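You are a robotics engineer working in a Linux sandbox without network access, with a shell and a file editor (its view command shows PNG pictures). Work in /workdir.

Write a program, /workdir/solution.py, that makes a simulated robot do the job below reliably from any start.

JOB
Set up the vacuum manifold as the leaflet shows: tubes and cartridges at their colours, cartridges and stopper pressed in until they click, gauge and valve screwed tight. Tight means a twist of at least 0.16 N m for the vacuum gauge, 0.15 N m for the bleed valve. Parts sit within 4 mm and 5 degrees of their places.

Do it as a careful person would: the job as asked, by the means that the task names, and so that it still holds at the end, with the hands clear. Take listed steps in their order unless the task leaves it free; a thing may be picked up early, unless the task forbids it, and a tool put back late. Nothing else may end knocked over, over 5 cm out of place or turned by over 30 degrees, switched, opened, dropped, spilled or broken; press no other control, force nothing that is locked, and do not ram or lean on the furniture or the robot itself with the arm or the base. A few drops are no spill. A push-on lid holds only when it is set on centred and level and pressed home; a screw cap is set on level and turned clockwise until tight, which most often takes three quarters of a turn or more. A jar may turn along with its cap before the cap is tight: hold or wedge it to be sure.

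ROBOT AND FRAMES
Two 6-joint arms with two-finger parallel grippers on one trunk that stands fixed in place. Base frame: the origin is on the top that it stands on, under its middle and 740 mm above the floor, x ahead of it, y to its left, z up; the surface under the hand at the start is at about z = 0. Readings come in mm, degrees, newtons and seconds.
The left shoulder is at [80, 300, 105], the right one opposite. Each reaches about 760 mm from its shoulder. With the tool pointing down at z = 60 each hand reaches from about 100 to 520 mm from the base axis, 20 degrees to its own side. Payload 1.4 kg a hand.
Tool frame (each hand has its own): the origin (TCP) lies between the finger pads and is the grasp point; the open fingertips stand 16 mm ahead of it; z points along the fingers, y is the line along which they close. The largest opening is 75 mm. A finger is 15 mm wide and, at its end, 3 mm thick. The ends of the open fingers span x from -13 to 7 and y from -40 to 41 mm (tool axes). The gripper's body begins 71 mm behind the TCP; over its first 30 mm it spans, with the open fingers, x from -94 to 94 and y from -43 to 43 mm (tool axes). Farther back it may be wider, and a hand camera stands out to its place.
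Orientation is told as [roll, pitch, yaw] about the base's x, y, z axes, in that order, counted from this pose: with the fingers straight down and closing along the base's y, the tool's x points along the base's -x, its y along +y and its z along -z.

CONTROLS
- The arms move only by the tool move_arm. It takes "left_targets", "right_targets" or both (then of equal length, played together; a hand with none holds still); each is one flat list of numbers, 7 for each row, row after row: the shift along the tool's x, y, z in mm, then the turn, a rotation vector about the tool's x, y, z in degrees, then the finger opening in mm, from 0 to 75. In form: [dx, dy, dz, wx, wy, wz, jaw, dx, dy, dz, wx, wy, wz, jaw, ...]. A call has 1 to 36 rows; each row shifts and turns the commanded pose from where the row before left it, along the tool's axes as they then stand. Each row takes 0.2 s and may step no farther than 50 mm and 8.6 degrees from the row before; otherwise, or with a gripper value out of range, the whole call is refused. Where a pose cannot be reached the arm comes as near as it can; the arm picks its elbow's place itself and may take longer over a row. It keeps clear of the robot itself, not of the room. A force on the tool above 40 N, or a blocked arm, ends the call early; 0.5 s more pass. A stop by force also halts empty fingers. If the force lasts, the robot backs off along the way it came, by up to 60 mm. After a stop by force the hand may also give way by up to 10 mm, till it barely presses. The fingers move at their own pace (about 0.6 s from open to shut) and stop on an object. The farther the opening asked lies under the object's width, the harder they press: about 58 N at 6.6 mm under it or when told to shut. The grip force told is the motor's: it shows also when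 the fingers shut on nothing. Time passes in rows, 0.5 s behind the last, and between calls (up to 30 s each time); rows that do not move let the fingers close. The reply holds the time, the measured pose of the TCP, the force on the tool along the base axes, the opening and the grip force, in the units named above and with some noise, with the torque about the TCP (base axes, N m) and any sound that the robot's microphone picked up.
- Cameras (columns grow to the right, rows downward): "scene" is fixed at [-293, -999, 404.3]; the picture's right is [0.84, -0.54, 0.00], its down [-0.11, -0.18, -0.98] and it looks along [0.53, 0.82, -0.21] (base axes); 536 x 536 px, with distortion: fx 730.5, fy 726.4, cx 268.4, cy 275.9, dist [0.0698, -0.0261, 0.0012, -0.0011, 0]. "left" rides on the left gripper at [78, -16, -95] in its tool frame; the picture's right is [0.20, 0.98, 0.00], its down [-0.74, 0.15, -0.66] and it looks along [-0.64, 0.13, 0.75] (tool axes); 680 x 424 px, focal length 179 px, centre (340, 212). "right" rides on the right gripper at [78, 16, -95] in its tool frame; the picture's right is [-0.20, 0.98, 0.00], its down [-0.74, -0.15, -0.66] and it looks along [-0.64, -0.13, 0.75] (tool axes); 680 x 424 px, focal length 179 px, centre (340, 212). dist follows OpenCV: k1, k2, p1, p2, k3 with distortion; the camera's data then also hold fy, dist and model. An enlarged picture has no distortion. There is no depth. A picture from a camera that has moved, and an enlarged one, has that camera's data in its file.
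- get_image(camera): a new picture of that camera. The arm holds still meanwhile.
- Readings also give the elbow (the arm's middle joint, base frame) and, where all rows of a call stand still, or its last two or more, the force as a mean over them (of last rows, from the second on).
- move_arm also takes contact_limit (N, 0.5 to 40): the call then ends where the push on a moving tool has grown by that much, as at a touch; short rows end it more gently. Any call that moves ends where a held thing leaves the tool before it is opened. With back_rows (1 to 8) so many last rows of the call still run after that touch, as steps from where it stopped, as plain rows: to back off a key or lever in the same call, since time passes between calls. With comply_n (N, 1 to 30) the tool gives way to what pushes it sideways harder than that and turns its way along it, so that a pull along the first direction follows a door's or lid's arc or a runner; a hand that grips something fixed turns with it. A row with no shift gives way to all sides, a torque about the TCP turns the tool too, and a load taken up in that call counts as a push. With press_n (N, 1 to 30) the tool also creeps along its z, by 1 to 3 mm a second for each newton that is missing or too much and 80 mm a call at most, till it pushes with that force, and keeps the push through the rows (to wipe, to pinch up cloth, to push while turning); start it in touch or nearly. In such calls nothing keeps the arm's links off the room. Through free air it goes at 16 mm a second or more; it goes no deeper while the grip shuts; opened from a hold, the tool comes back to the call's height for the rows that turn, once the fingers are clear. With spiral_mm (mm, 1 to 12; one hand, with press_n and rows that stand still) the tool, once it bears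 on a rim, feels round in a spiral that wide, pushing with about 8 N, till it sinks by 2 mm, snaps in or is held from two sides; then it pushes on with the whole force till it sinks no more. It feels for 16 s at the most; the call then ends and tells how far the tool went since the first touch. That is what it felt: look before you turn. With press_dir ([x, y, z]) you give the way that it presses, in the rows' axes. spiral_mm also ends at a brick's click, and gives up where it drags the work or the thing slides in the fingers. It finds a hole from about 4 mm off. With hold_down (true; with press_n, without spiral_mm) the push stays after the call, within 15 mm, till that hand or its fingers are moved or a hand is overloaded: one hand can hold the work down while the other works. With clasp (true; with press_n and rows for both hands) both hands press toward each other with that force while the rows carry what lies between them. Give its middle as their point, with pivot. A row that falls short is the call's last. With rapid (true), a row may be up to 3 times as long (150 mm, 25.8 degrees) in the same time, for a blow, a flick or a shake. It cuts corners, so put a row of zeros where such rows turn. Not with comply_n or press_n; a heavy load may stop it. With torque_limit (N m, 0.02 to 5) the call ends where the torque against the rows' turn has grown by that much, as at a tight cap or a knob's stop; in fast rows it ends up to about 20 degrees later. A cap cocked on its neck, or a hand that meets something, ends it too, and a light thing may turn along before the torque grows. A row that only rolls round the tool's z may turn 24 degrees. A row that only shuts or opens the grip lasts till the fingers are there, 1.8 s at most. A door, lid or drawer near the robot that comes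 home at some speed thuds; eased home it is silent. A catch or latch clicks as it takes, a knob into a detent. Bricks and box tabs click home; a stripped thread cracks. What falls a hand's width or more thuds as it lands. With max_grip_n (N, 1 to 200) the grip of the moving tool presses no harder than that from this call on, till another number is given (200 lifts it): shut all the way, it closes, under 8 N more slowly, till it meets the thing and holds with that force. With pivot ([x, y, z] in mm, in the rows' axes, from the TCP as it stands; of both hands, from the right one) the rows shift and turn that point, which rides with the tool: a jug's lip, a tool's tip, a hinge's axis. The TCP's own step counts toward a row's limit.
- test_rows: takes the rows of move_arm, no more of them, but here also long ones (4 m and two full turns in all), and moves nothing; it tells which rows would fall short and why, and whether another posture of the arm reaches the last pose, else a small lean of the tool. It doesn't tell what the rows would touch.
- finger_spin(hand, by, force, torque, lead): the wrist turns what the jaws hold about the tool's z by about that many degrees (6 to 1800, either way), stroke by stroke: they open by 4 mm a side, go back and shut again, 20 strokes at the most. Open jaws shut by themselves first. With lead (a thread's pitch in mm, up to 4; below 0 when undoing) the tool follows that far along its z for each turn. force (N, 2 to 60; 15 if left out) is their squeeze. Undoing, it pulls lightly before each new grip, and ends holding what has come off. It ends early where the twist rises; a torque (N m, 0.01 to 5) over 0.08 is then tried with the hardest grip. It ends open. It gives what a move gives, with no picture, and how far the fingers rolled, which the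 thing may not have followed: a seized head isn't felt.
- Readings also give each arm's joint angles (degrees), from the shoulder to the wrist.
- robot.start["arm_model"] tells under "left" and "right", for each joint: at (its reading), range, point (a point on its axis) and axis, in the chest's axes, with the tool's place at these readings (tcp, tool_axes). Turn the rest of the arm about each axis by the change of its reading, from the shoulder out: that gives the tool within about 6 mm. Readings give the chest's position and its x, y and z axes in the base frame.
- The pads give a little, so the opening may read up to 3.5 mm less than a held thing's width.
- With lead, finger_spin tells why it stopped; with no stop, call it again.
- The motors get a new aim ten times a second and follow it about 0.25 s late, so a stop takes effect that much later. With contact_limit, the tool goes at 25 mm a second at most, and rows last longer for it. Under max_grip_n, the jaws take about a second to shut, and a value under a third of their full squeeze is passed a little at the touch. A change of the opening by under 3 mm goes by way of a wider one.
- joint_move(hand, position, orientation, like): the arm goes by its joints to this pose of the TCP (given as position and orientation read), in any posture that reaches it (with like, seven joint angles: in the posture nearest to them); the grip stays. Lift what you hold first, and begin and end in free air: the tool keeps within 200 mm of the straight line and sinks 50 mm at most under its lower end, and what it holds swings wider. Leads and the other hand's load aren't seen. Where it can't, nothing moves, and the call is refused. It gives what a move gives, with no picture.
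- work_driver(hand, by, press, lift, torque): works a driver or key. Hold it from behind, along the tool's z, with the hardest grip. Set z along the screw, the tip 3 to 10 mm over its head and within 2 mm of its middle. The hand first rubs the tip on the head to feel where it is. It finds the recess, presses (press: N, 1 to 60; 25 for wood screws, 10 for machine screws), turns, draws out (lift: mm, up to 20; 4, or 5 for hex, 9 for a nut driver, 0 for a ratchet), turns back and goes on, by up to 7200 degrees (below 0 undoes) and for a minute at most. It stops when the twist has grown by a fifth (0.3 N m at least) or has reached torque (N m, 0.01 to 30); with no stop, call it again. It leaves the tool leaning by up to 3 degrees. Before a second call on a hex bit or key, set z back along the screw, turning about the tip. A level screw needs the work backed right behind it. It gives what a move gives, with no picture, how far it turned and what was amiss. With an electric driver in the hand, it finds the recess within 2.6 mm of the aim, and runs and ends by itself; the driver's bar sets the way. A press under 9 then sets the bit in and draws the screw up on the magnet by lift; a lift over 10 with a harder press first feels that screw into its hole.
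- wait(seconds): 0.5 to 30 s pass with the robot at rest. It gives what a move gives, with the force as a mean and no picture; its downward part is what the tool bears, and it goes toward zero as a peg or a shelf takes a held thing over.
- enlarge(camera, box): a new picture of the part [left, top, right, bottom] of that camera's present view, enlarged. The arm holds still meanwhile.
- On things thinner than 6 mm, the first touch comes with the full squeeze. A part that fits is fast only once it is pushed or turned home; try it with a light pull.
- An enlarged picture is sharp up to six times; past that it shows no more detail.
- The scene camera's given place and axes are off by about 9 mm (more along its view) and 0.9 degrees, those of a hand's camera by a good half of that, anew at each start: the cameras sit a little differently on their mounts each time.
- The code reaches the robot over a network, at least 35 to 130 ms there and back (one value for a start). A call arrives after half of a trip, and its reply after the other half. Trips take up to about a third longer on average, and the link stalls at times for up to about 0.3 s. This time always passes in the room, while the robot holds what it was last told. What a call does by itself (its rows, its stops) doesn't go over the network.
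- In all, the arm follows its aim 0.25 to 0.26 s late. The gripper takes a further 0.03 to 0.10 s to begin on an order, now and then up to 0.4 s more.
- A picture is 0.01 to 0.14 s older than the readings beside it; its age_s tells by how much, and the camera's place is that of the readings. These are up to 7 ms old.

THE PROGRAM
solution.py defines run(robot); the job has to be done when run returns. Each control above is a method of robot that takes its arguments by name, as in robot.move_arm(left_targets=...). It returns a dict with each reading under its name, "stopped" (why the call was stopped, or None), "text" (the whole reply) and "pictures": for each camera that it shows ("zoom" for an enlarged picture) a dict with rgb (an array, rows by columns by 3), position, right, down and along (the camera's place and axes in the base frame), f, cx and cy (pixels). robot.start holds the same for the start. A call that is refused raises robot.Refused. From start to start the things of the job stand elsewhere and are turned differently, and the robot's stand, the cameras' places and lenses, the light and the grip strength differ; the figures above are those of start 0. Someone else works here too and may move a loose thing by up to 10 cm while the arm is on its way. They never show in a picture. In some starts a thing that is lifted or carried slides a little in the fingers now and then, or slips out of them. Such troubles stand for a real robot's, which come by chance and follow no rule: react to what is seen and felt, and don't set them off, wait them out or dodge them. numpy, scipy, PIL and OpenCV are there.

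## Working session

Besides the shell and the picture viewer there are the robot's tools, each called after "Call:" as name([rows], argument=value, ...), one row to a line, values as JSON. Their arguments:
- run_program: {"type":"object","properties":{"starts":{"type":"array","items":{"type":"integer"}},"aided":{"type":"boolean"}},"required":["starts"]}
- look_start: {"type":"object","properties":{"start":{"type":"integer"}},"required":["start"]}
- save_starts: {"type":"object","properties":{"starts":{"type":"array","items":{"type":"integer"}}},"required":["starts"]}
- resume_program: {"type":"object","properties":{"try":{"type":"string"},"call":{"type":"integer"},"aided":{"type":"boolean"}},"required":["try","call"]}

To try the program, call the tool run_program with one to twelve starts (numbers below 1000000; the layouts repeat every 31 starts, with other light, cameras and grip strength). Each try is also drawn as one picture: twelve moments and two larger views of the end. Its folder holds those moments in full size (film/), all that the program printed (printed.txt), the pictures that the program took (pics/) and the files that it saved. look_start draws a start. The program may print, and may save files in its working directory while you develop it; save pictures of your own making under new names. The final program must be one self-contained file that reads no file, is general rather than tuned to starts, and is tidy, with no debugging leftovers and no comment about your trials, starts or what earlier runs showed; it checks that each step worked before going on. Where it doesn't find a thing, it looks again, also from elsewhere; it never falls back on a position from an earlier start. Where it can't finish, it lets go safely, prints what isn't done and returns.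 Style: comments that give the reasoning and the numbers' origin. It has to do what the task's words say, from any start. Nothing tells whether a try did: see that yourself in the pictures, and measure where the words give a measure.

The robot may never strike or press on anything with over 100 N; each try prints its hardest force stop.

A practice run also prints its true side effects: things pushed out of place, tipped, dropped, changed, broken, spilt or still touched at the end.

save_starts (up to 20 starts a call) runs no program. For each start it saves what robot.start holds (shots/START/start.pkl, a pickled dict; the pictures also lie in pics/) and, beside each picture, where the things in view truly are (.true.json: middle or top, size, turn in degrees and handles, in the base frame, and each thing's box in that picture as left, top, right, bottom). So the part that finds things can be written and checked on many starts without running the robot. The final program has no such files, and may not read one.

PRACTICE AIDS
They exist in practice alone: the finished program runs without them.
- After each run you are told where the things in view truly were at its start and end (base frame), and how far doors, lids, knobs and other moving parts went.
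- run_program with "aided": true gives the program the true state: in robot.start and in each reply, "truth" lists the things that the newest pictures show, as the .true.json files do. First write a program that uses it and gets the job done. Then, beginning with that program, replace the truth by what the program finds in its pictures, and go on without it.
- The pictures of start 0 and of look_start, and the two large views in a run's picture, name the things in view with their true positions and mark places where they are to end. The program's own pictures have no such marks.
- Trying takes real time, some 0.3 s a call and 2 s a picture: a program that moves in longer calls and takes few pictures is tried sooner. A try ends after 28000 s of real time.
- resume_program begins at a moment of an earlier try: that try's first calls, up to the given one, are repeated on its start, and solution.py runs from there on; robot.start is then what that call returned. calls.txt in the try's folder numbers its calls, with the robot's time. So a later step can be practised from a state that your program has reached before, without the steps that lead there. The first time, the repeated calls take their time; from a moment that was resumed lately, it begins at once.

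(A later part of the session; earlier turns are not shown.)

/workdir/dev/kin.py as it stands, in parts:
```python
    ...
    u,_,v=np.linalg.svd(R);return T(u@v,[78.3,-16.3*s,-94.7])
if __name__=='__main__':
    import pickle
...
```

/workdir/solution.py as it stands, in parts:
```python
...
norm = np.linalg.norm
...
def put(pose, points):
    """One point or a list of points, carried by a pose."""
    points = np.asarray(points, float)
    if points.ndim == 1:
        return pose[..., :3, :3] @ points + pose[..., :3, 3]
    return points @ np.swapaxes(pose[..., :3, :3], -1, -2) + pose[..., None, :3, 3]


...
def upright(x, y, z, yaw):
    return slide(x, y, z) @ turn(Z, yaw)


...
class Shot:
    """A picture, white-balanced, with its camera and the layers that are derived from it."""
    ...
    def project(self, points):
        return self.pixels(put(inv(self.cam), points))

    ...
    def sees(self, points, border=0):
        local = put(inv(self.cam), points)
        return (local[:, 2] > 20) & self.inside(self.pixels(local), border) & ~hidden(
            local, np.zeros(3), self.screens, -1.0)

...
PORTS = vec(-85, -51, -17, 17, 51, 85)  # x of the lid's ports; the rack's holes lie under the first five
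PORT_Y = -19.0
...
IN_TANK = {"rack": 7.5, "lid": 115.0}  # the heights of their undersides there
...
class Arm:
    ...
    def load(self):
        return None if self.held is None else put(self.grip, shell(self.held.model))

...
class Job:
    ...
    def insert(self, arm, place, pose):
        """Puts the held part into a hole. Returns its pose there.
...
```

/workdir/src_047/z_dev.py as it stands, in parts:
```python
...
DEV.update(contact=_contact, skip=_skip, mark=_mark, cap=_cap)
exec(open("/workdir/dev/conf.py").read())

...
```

View /tmp/w/t_83.png

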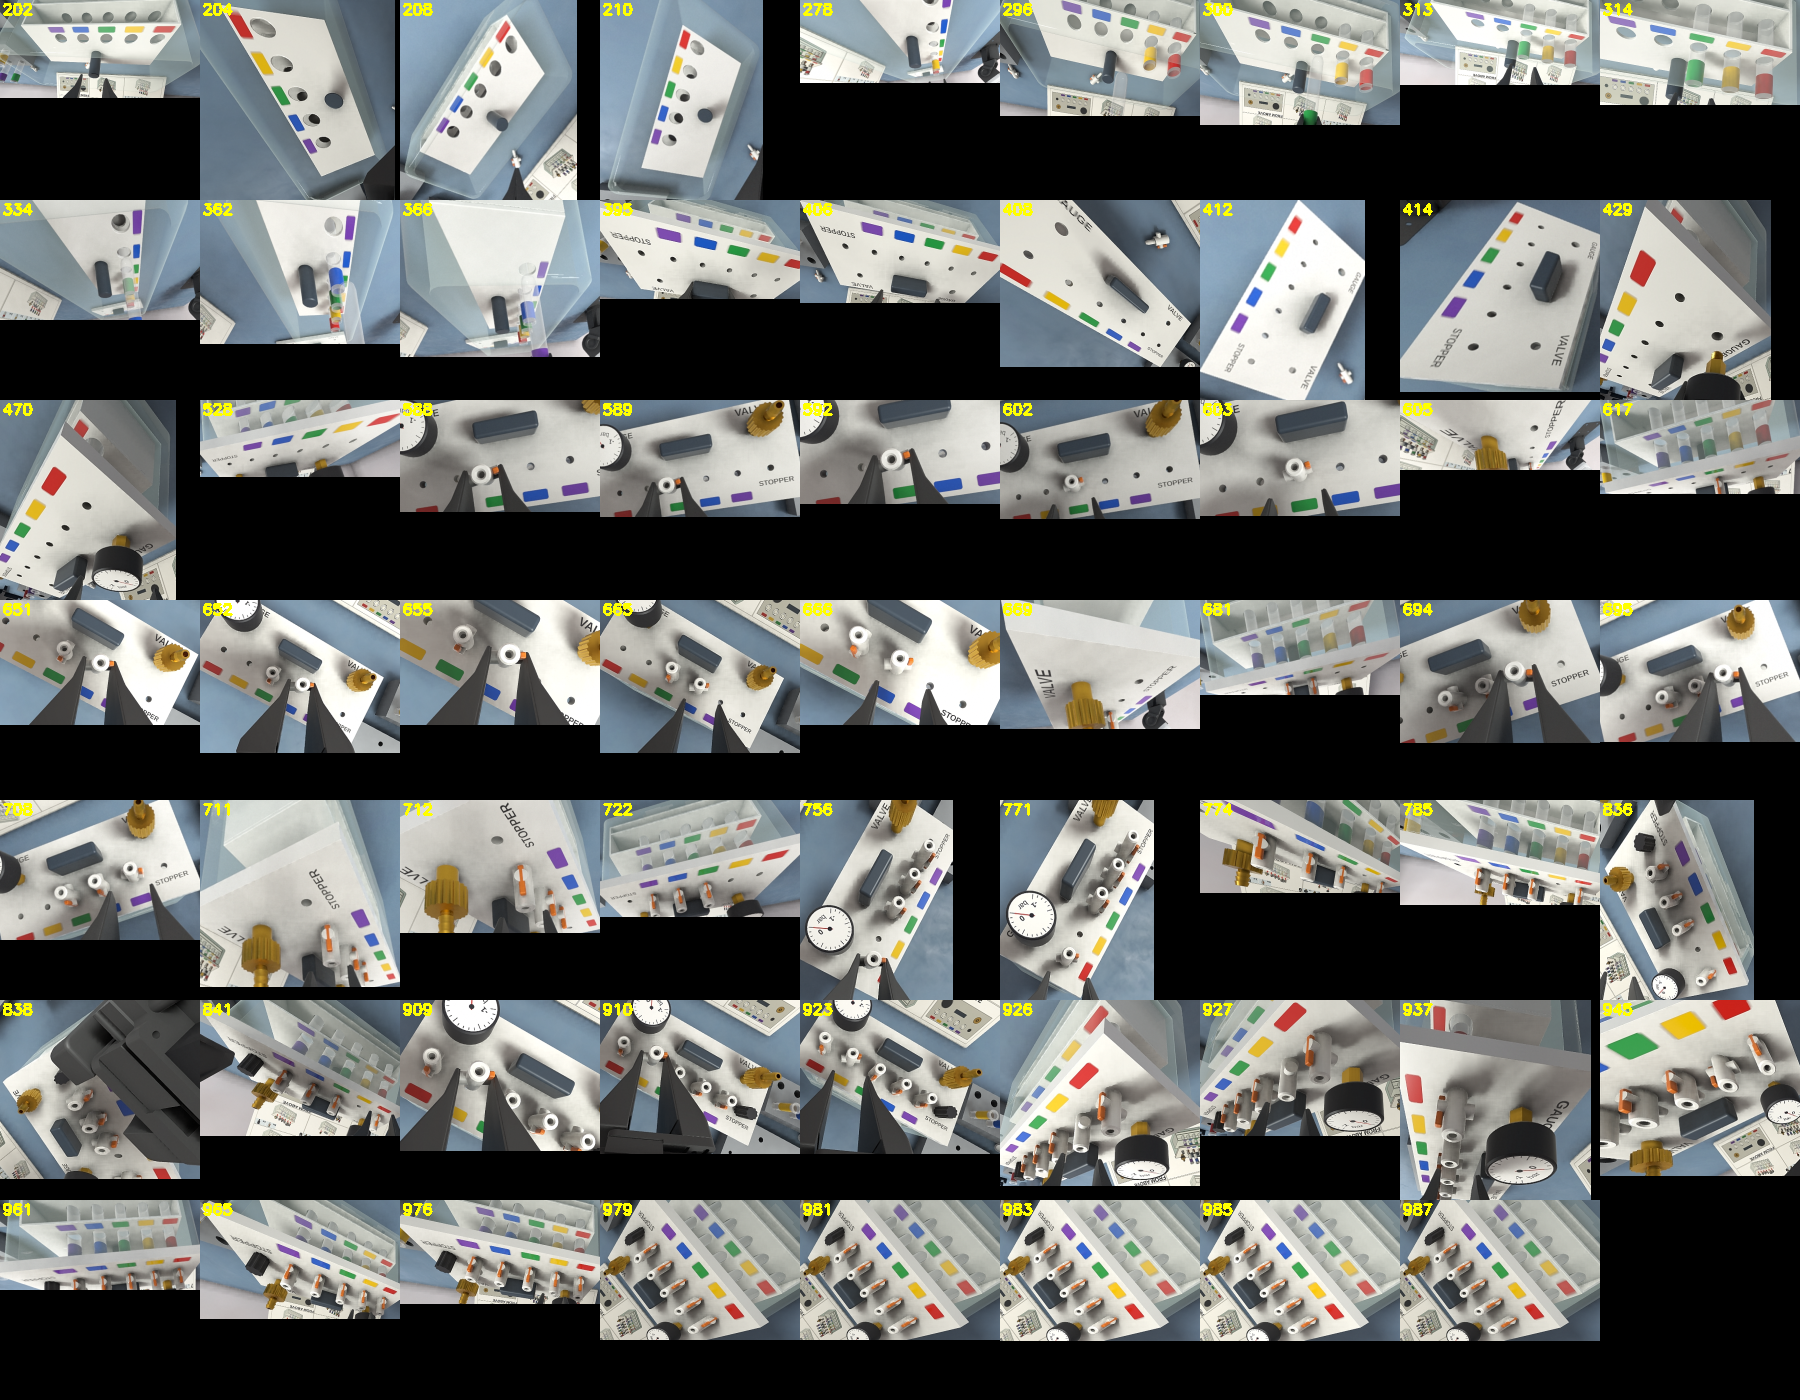

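```bash
cat > /tmp/w/tubes3.py <<'EOF'
import sys; sys.path.insert(0,'/workdir')
from solution import *
import glob,json,os
from multiprocessing import Pool
LY={83:109,88:209,30:511,62:160,63:110,64:9,65:209,66:109,67:-89,68:109,69:-89,70:9}
def shot_of(f):
    p=json.load(open(f)); p['rgb']=np.ascontiguousarray(cv2.imread(f[:-4]+'png')[...,::-1])
    s=Shot(p,np.ones(3)); s.cam=s.read; s.screens=[]; s.n=int(os.path.basename(f).split('_')[0]); return s
def work(st):
    cv2.setNumThreads(1)
    fs=sorted(glob.glob(f'/workdir/runs/047_start{st}/pics/*.json'),key=lambda p:int(os.path.basename(p).split('_')[0]))
    pose=upright(328,LY[st],IN_TANK['rack'],-90)
    c=[]
    for f in fs[int(len(fs)*0.45):]:
        if 'scene' in f: continue
        s=shot_of(f)
        pts=put(pose,[(x,PORT_Y,85) for x in PORTS[:5]])
        if not s.sees(pts,5).all(): continue
        d=s.cam[:3,3]-pts.mean(0)
        if d[0]>-60: continue
        elev=np.degrees(np.arctan2(d[2],-d[0])); side=abs(np.degrees(np.arctan2(d[1],-d[0])))
        uv=s.project(pts)
        if isinstance(uv,tuple): uv=uv[0]
        span=np.linalg.norm(uv[0]-uv[-1])
        if span<60: continue
        c.append((elev+0.3*side-min(span,250)*0.04,f,s))
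    c.sort(key=lambda x:x[0])
    tiles=[]
    for _,f,s in c[:4]:
        # front view of the plane that the tubes stand in
        ys,zs=np.meshgrid(np.linspace(110,-110,440),np.linspace(125,25,200))
        P=np.stack([np.full(ys.shape,put(pose,[(0,PORT_Y,0)])[0,0]),ys+LY[st],zs],-1).reshape(-1,3)
        uv=s.project(P)
        if isinstance(uv,tuple): uv=uv[0]
        uv=uv.reshape(200,440,2).astype(np.float32)
        t=cv2.remap(cv2.imread(f[:-4]+'png'),uv[...,0],uv[...,1],cv2.INTER_LINEAR)
        cv2.putText(t,f'{st}/{s.n}',(2,14),0,0.5,(0,255,255),2); tiles.append(t)
    while len(tiles)<4: tiles.append(np.zeros((200,440,3),np.uint8))
    return np.hstack(tiles)
if __name__=='__main__':
    cv2.imwrite('/tmp/w/t_all.png',np.vstack(Pool(4).map(work,[83,88,62,64,65,67,69,70])))
EOF
cd /tmp/w && timeout 500 python3 tubes3.py
```

```text
(no output)
```

View /tmp/w/t_all.png

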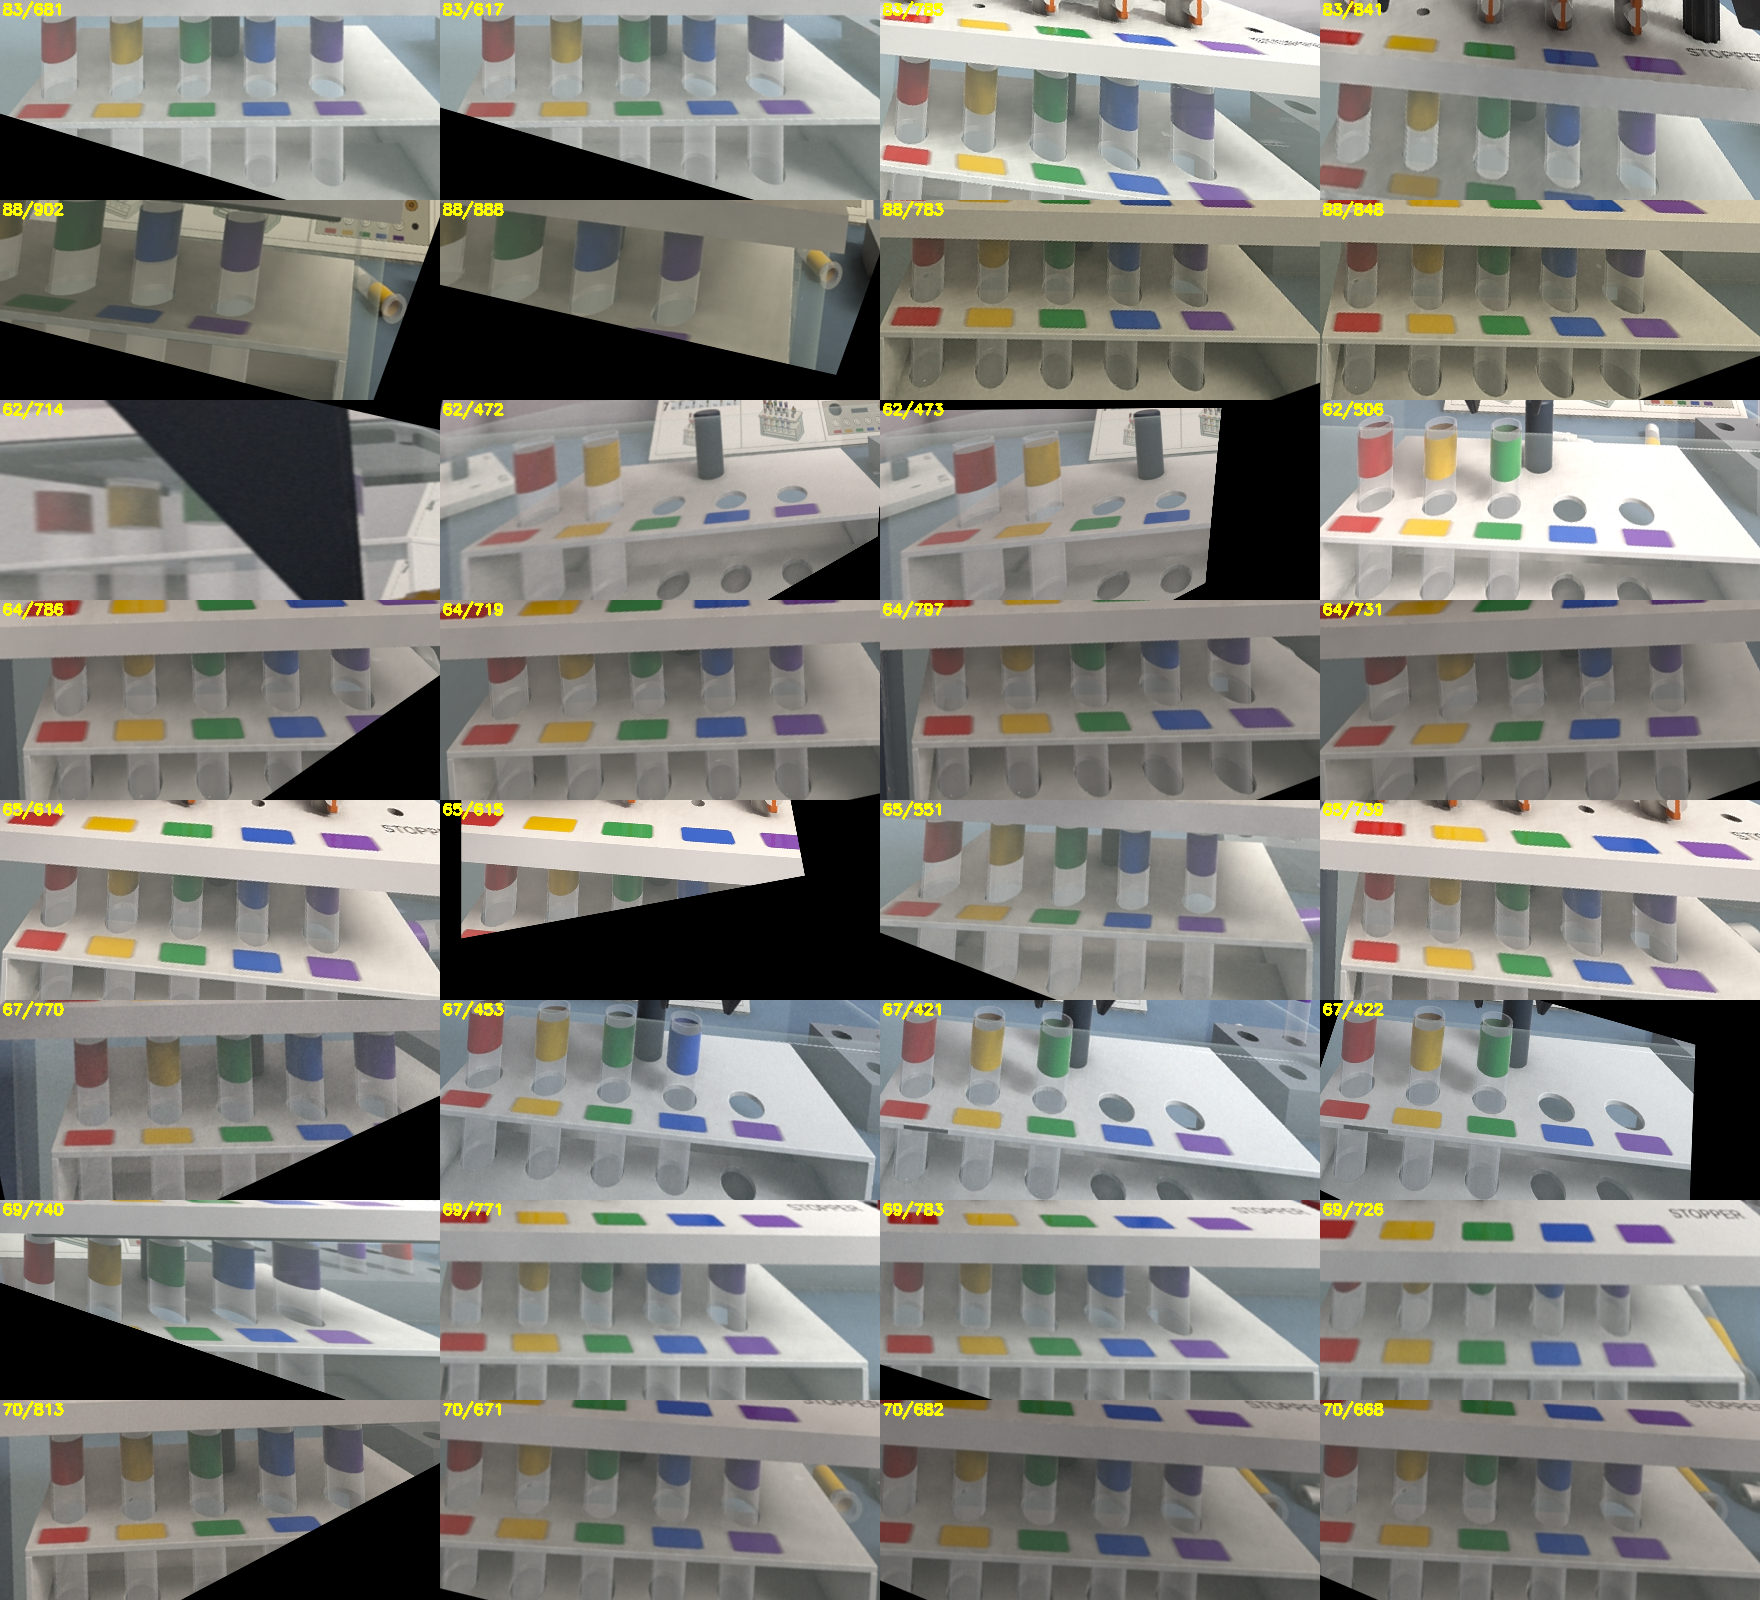

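```bash
cd /tmp/w && sed -e 's/fs\[int(len(fs)\*0.45):\]/fs[int(len(fs)*0.56):]/' -e 's/c\[:4\]/c[:16]/' -e 's/while len(tiles)<4/while len(tiles)<16/' -e 's/return np.hstack(tiles)/return np.vstack([np.hstack(tiles[i:i+4]) for i in range(0,16,4)])/' -e 's/\[83,88,62,64,65,67,69,70\]))/[62]))/' -e 's/t_all/t_62b/' tubes3.py > tubes4.py && timeout 300 python3 tubes4.py; cd /workdir; for s in 83 88 30 62 63 64 65 66 67 68 69 70; do echo "== $s"; cmp solution.py runs/047_start$s/solution.py; grep -v "has clicked" runs/047_start$s/printed.txt | sort | uniq -c; done
```

```text
== 83
      1 the gauge is tight at 0.34 N m
      1 the manifold is set up
      1 the valve is tight at 0.35 N m
      3 trying anew: no grip takes the green cartridge
      2 trying anew: the green cartridge cannot be taken where it seems to be
      4 trying anew: the green cartridge was missed by the fingers
      1 trying anew: the right arm cannot reach there
      2 trying anew: the stopcock does not show where it was left
      1 trying anew: the stopper does not show where it was left
== 88
      1 the gauge is tight at 0.65 N m
      1 the manifold is set up
      1 the valve is tight at 0.47 N m
      1 trying anew: the stopcock does not show where it was left
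      1 trying anew: the stopper slipped out of the fingers
== 30
      1 the gauge is tight at 0.37 N m
      1 the manifold is set up
      1 the valve is tight at 0.51 N m
      1 trying anew: something holds the left hand back
      1 trying anew: the lid does not show at its place
      1 trying anew: the lid does not show where it was left
      1 trying anew: the right arm has no clear way
      1 trying anew: the stopcock does not show at its place
      2 trying anew: the stopcock does not show where it was left
== 62
      1 the gauge is tight at 0.49 N m
      1 the manifold is set up
      1 the valve is tight at 0.28 N m
      1 trying anew: the blue cartridge does not show at its place
      1 trying anew: the green cartridge does not show where it was left
      1 trying anew: the left arm cannot reach there
      2 trying anew: the rack slipped out of the fingers
      1 trying anew: the right arm has no clear way
      1 trying anew: the right arm was stopped: out of reach
      3 trying anew: the stopcock does not show at its place
      1 trying anew: the stopcock was missed by the fingers
      1 trying anew: the stopper does not show at its place
      1 trying anew: the yellow cartridge does not show at its place
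== 63
      1 the gauge is tight at 0.45 N m
      1 the manifold is set up
      1 the valve is tight at 0.42 N m
== 64
      1 the gauge is tight at 0.38 N m
      1 the manifold is set up
      1 the valve is tight at 0.31 N m
== 65
      1 the gauge is tight at 0.38 N m
      1 the manifold is set up
      1 the valve is tight at 0.39 N m
      1 trying anew: something holds the right hand back
      2 trying anew: the stopcock does not show at its place
      1 trying anew: the stopcock was missed by the fingers
      1 trying anew: the stopper does not show where it was left
== 66
      1 the gauge is tight at 0.52 N m
      1 the manifold is set up
      1 the valve is tight at 0.48 N m
      1 trying anew: the green cartridge does not show at its place
      1 trying anew: the stopcock does not show at its place
      1 trying anew: the stopper does not show where it was left
== 67
      1 the gauge is tight at 0.50 N m
      1 the manifold is set up
      1 the valve is tight at 0.46 N m
      1 trying anew: the purple cartridge does not show at its place
      1 trying anew: the stopper does not show where it was left
      2 trying anew: the valve was missed by the fingers
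== 68
      1 the gauge is tight at 0.58 N m
      1 the manifold is set up
      1 the valve is tight at 0.40 N m
      1 trying anew: the stopcock does not show where it was left
      1 trying anew: the stopcock was missed by the fingers
== 69
      1 the gauge is tight at 0.32 N m
      1 the manifold is set up
      1 the valve is tight at 0.40 N m
      1 trying anew: the left arm has no clear way
      1 trying anew: the rack does not show at its place
      1 trying anew: the stopcock does not show at its place
      1 trying anew: the stopper slipped out of the fingers
== 70
      1 the gauge is tight at 0.58 N m
      1 the manifold is set up
      1 the valve is tight at 0.33 N m
      1 trying anew: the red cartridge does not show at its place
      1 trying anew: the red cartridge does not show where it was left
      2 trying anew: the stopcock does not show at its place
      1 trying anew: the stopcock slipped out of the fingers
```

View /tmp/w/t_62b.png

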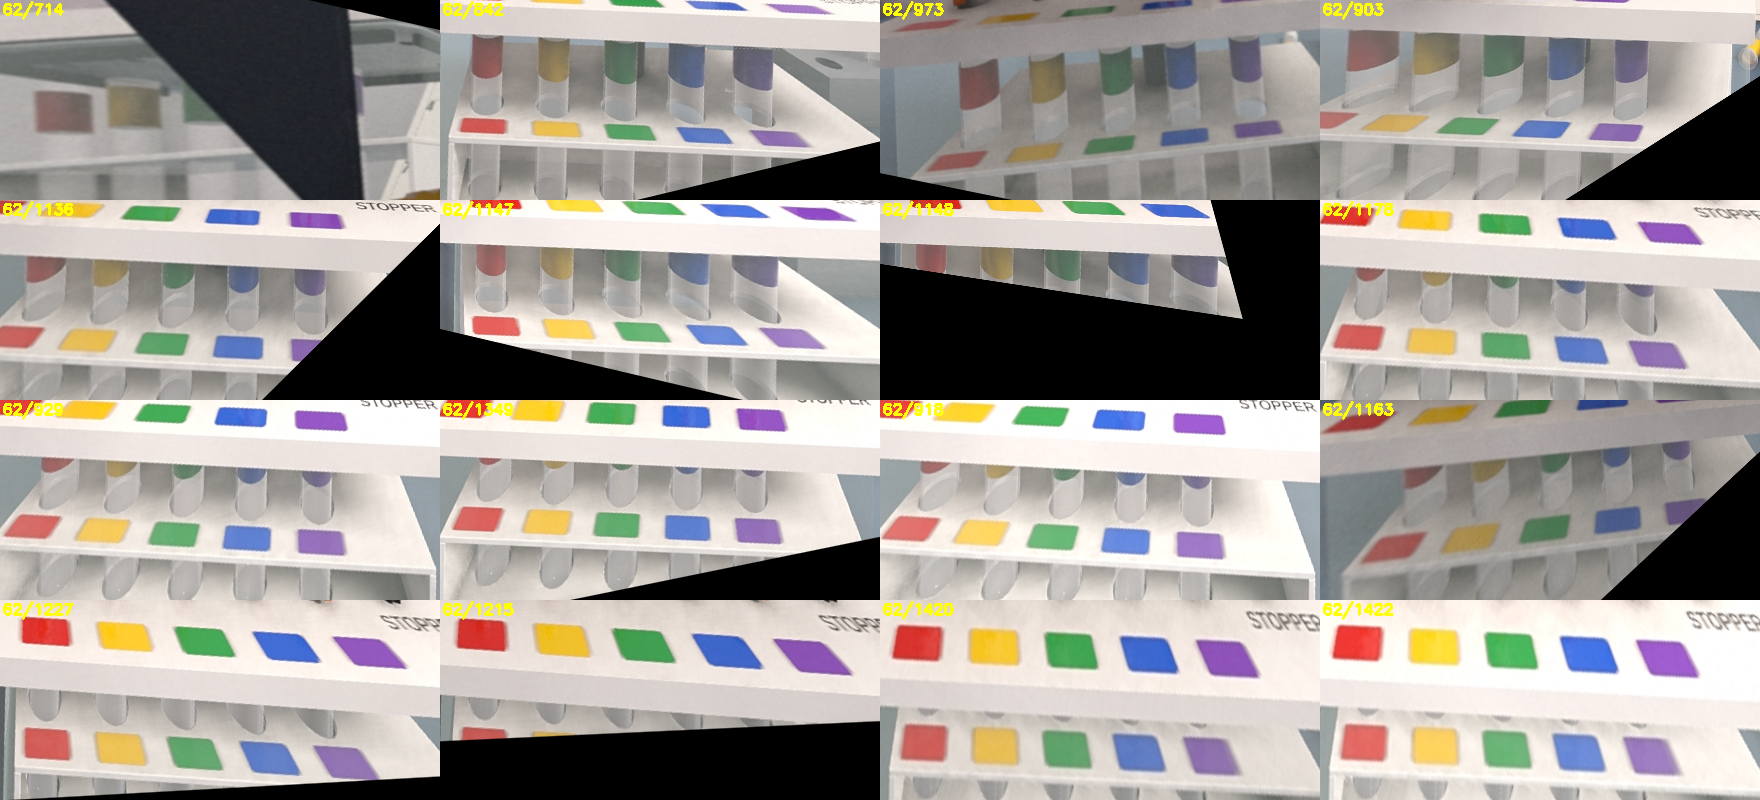

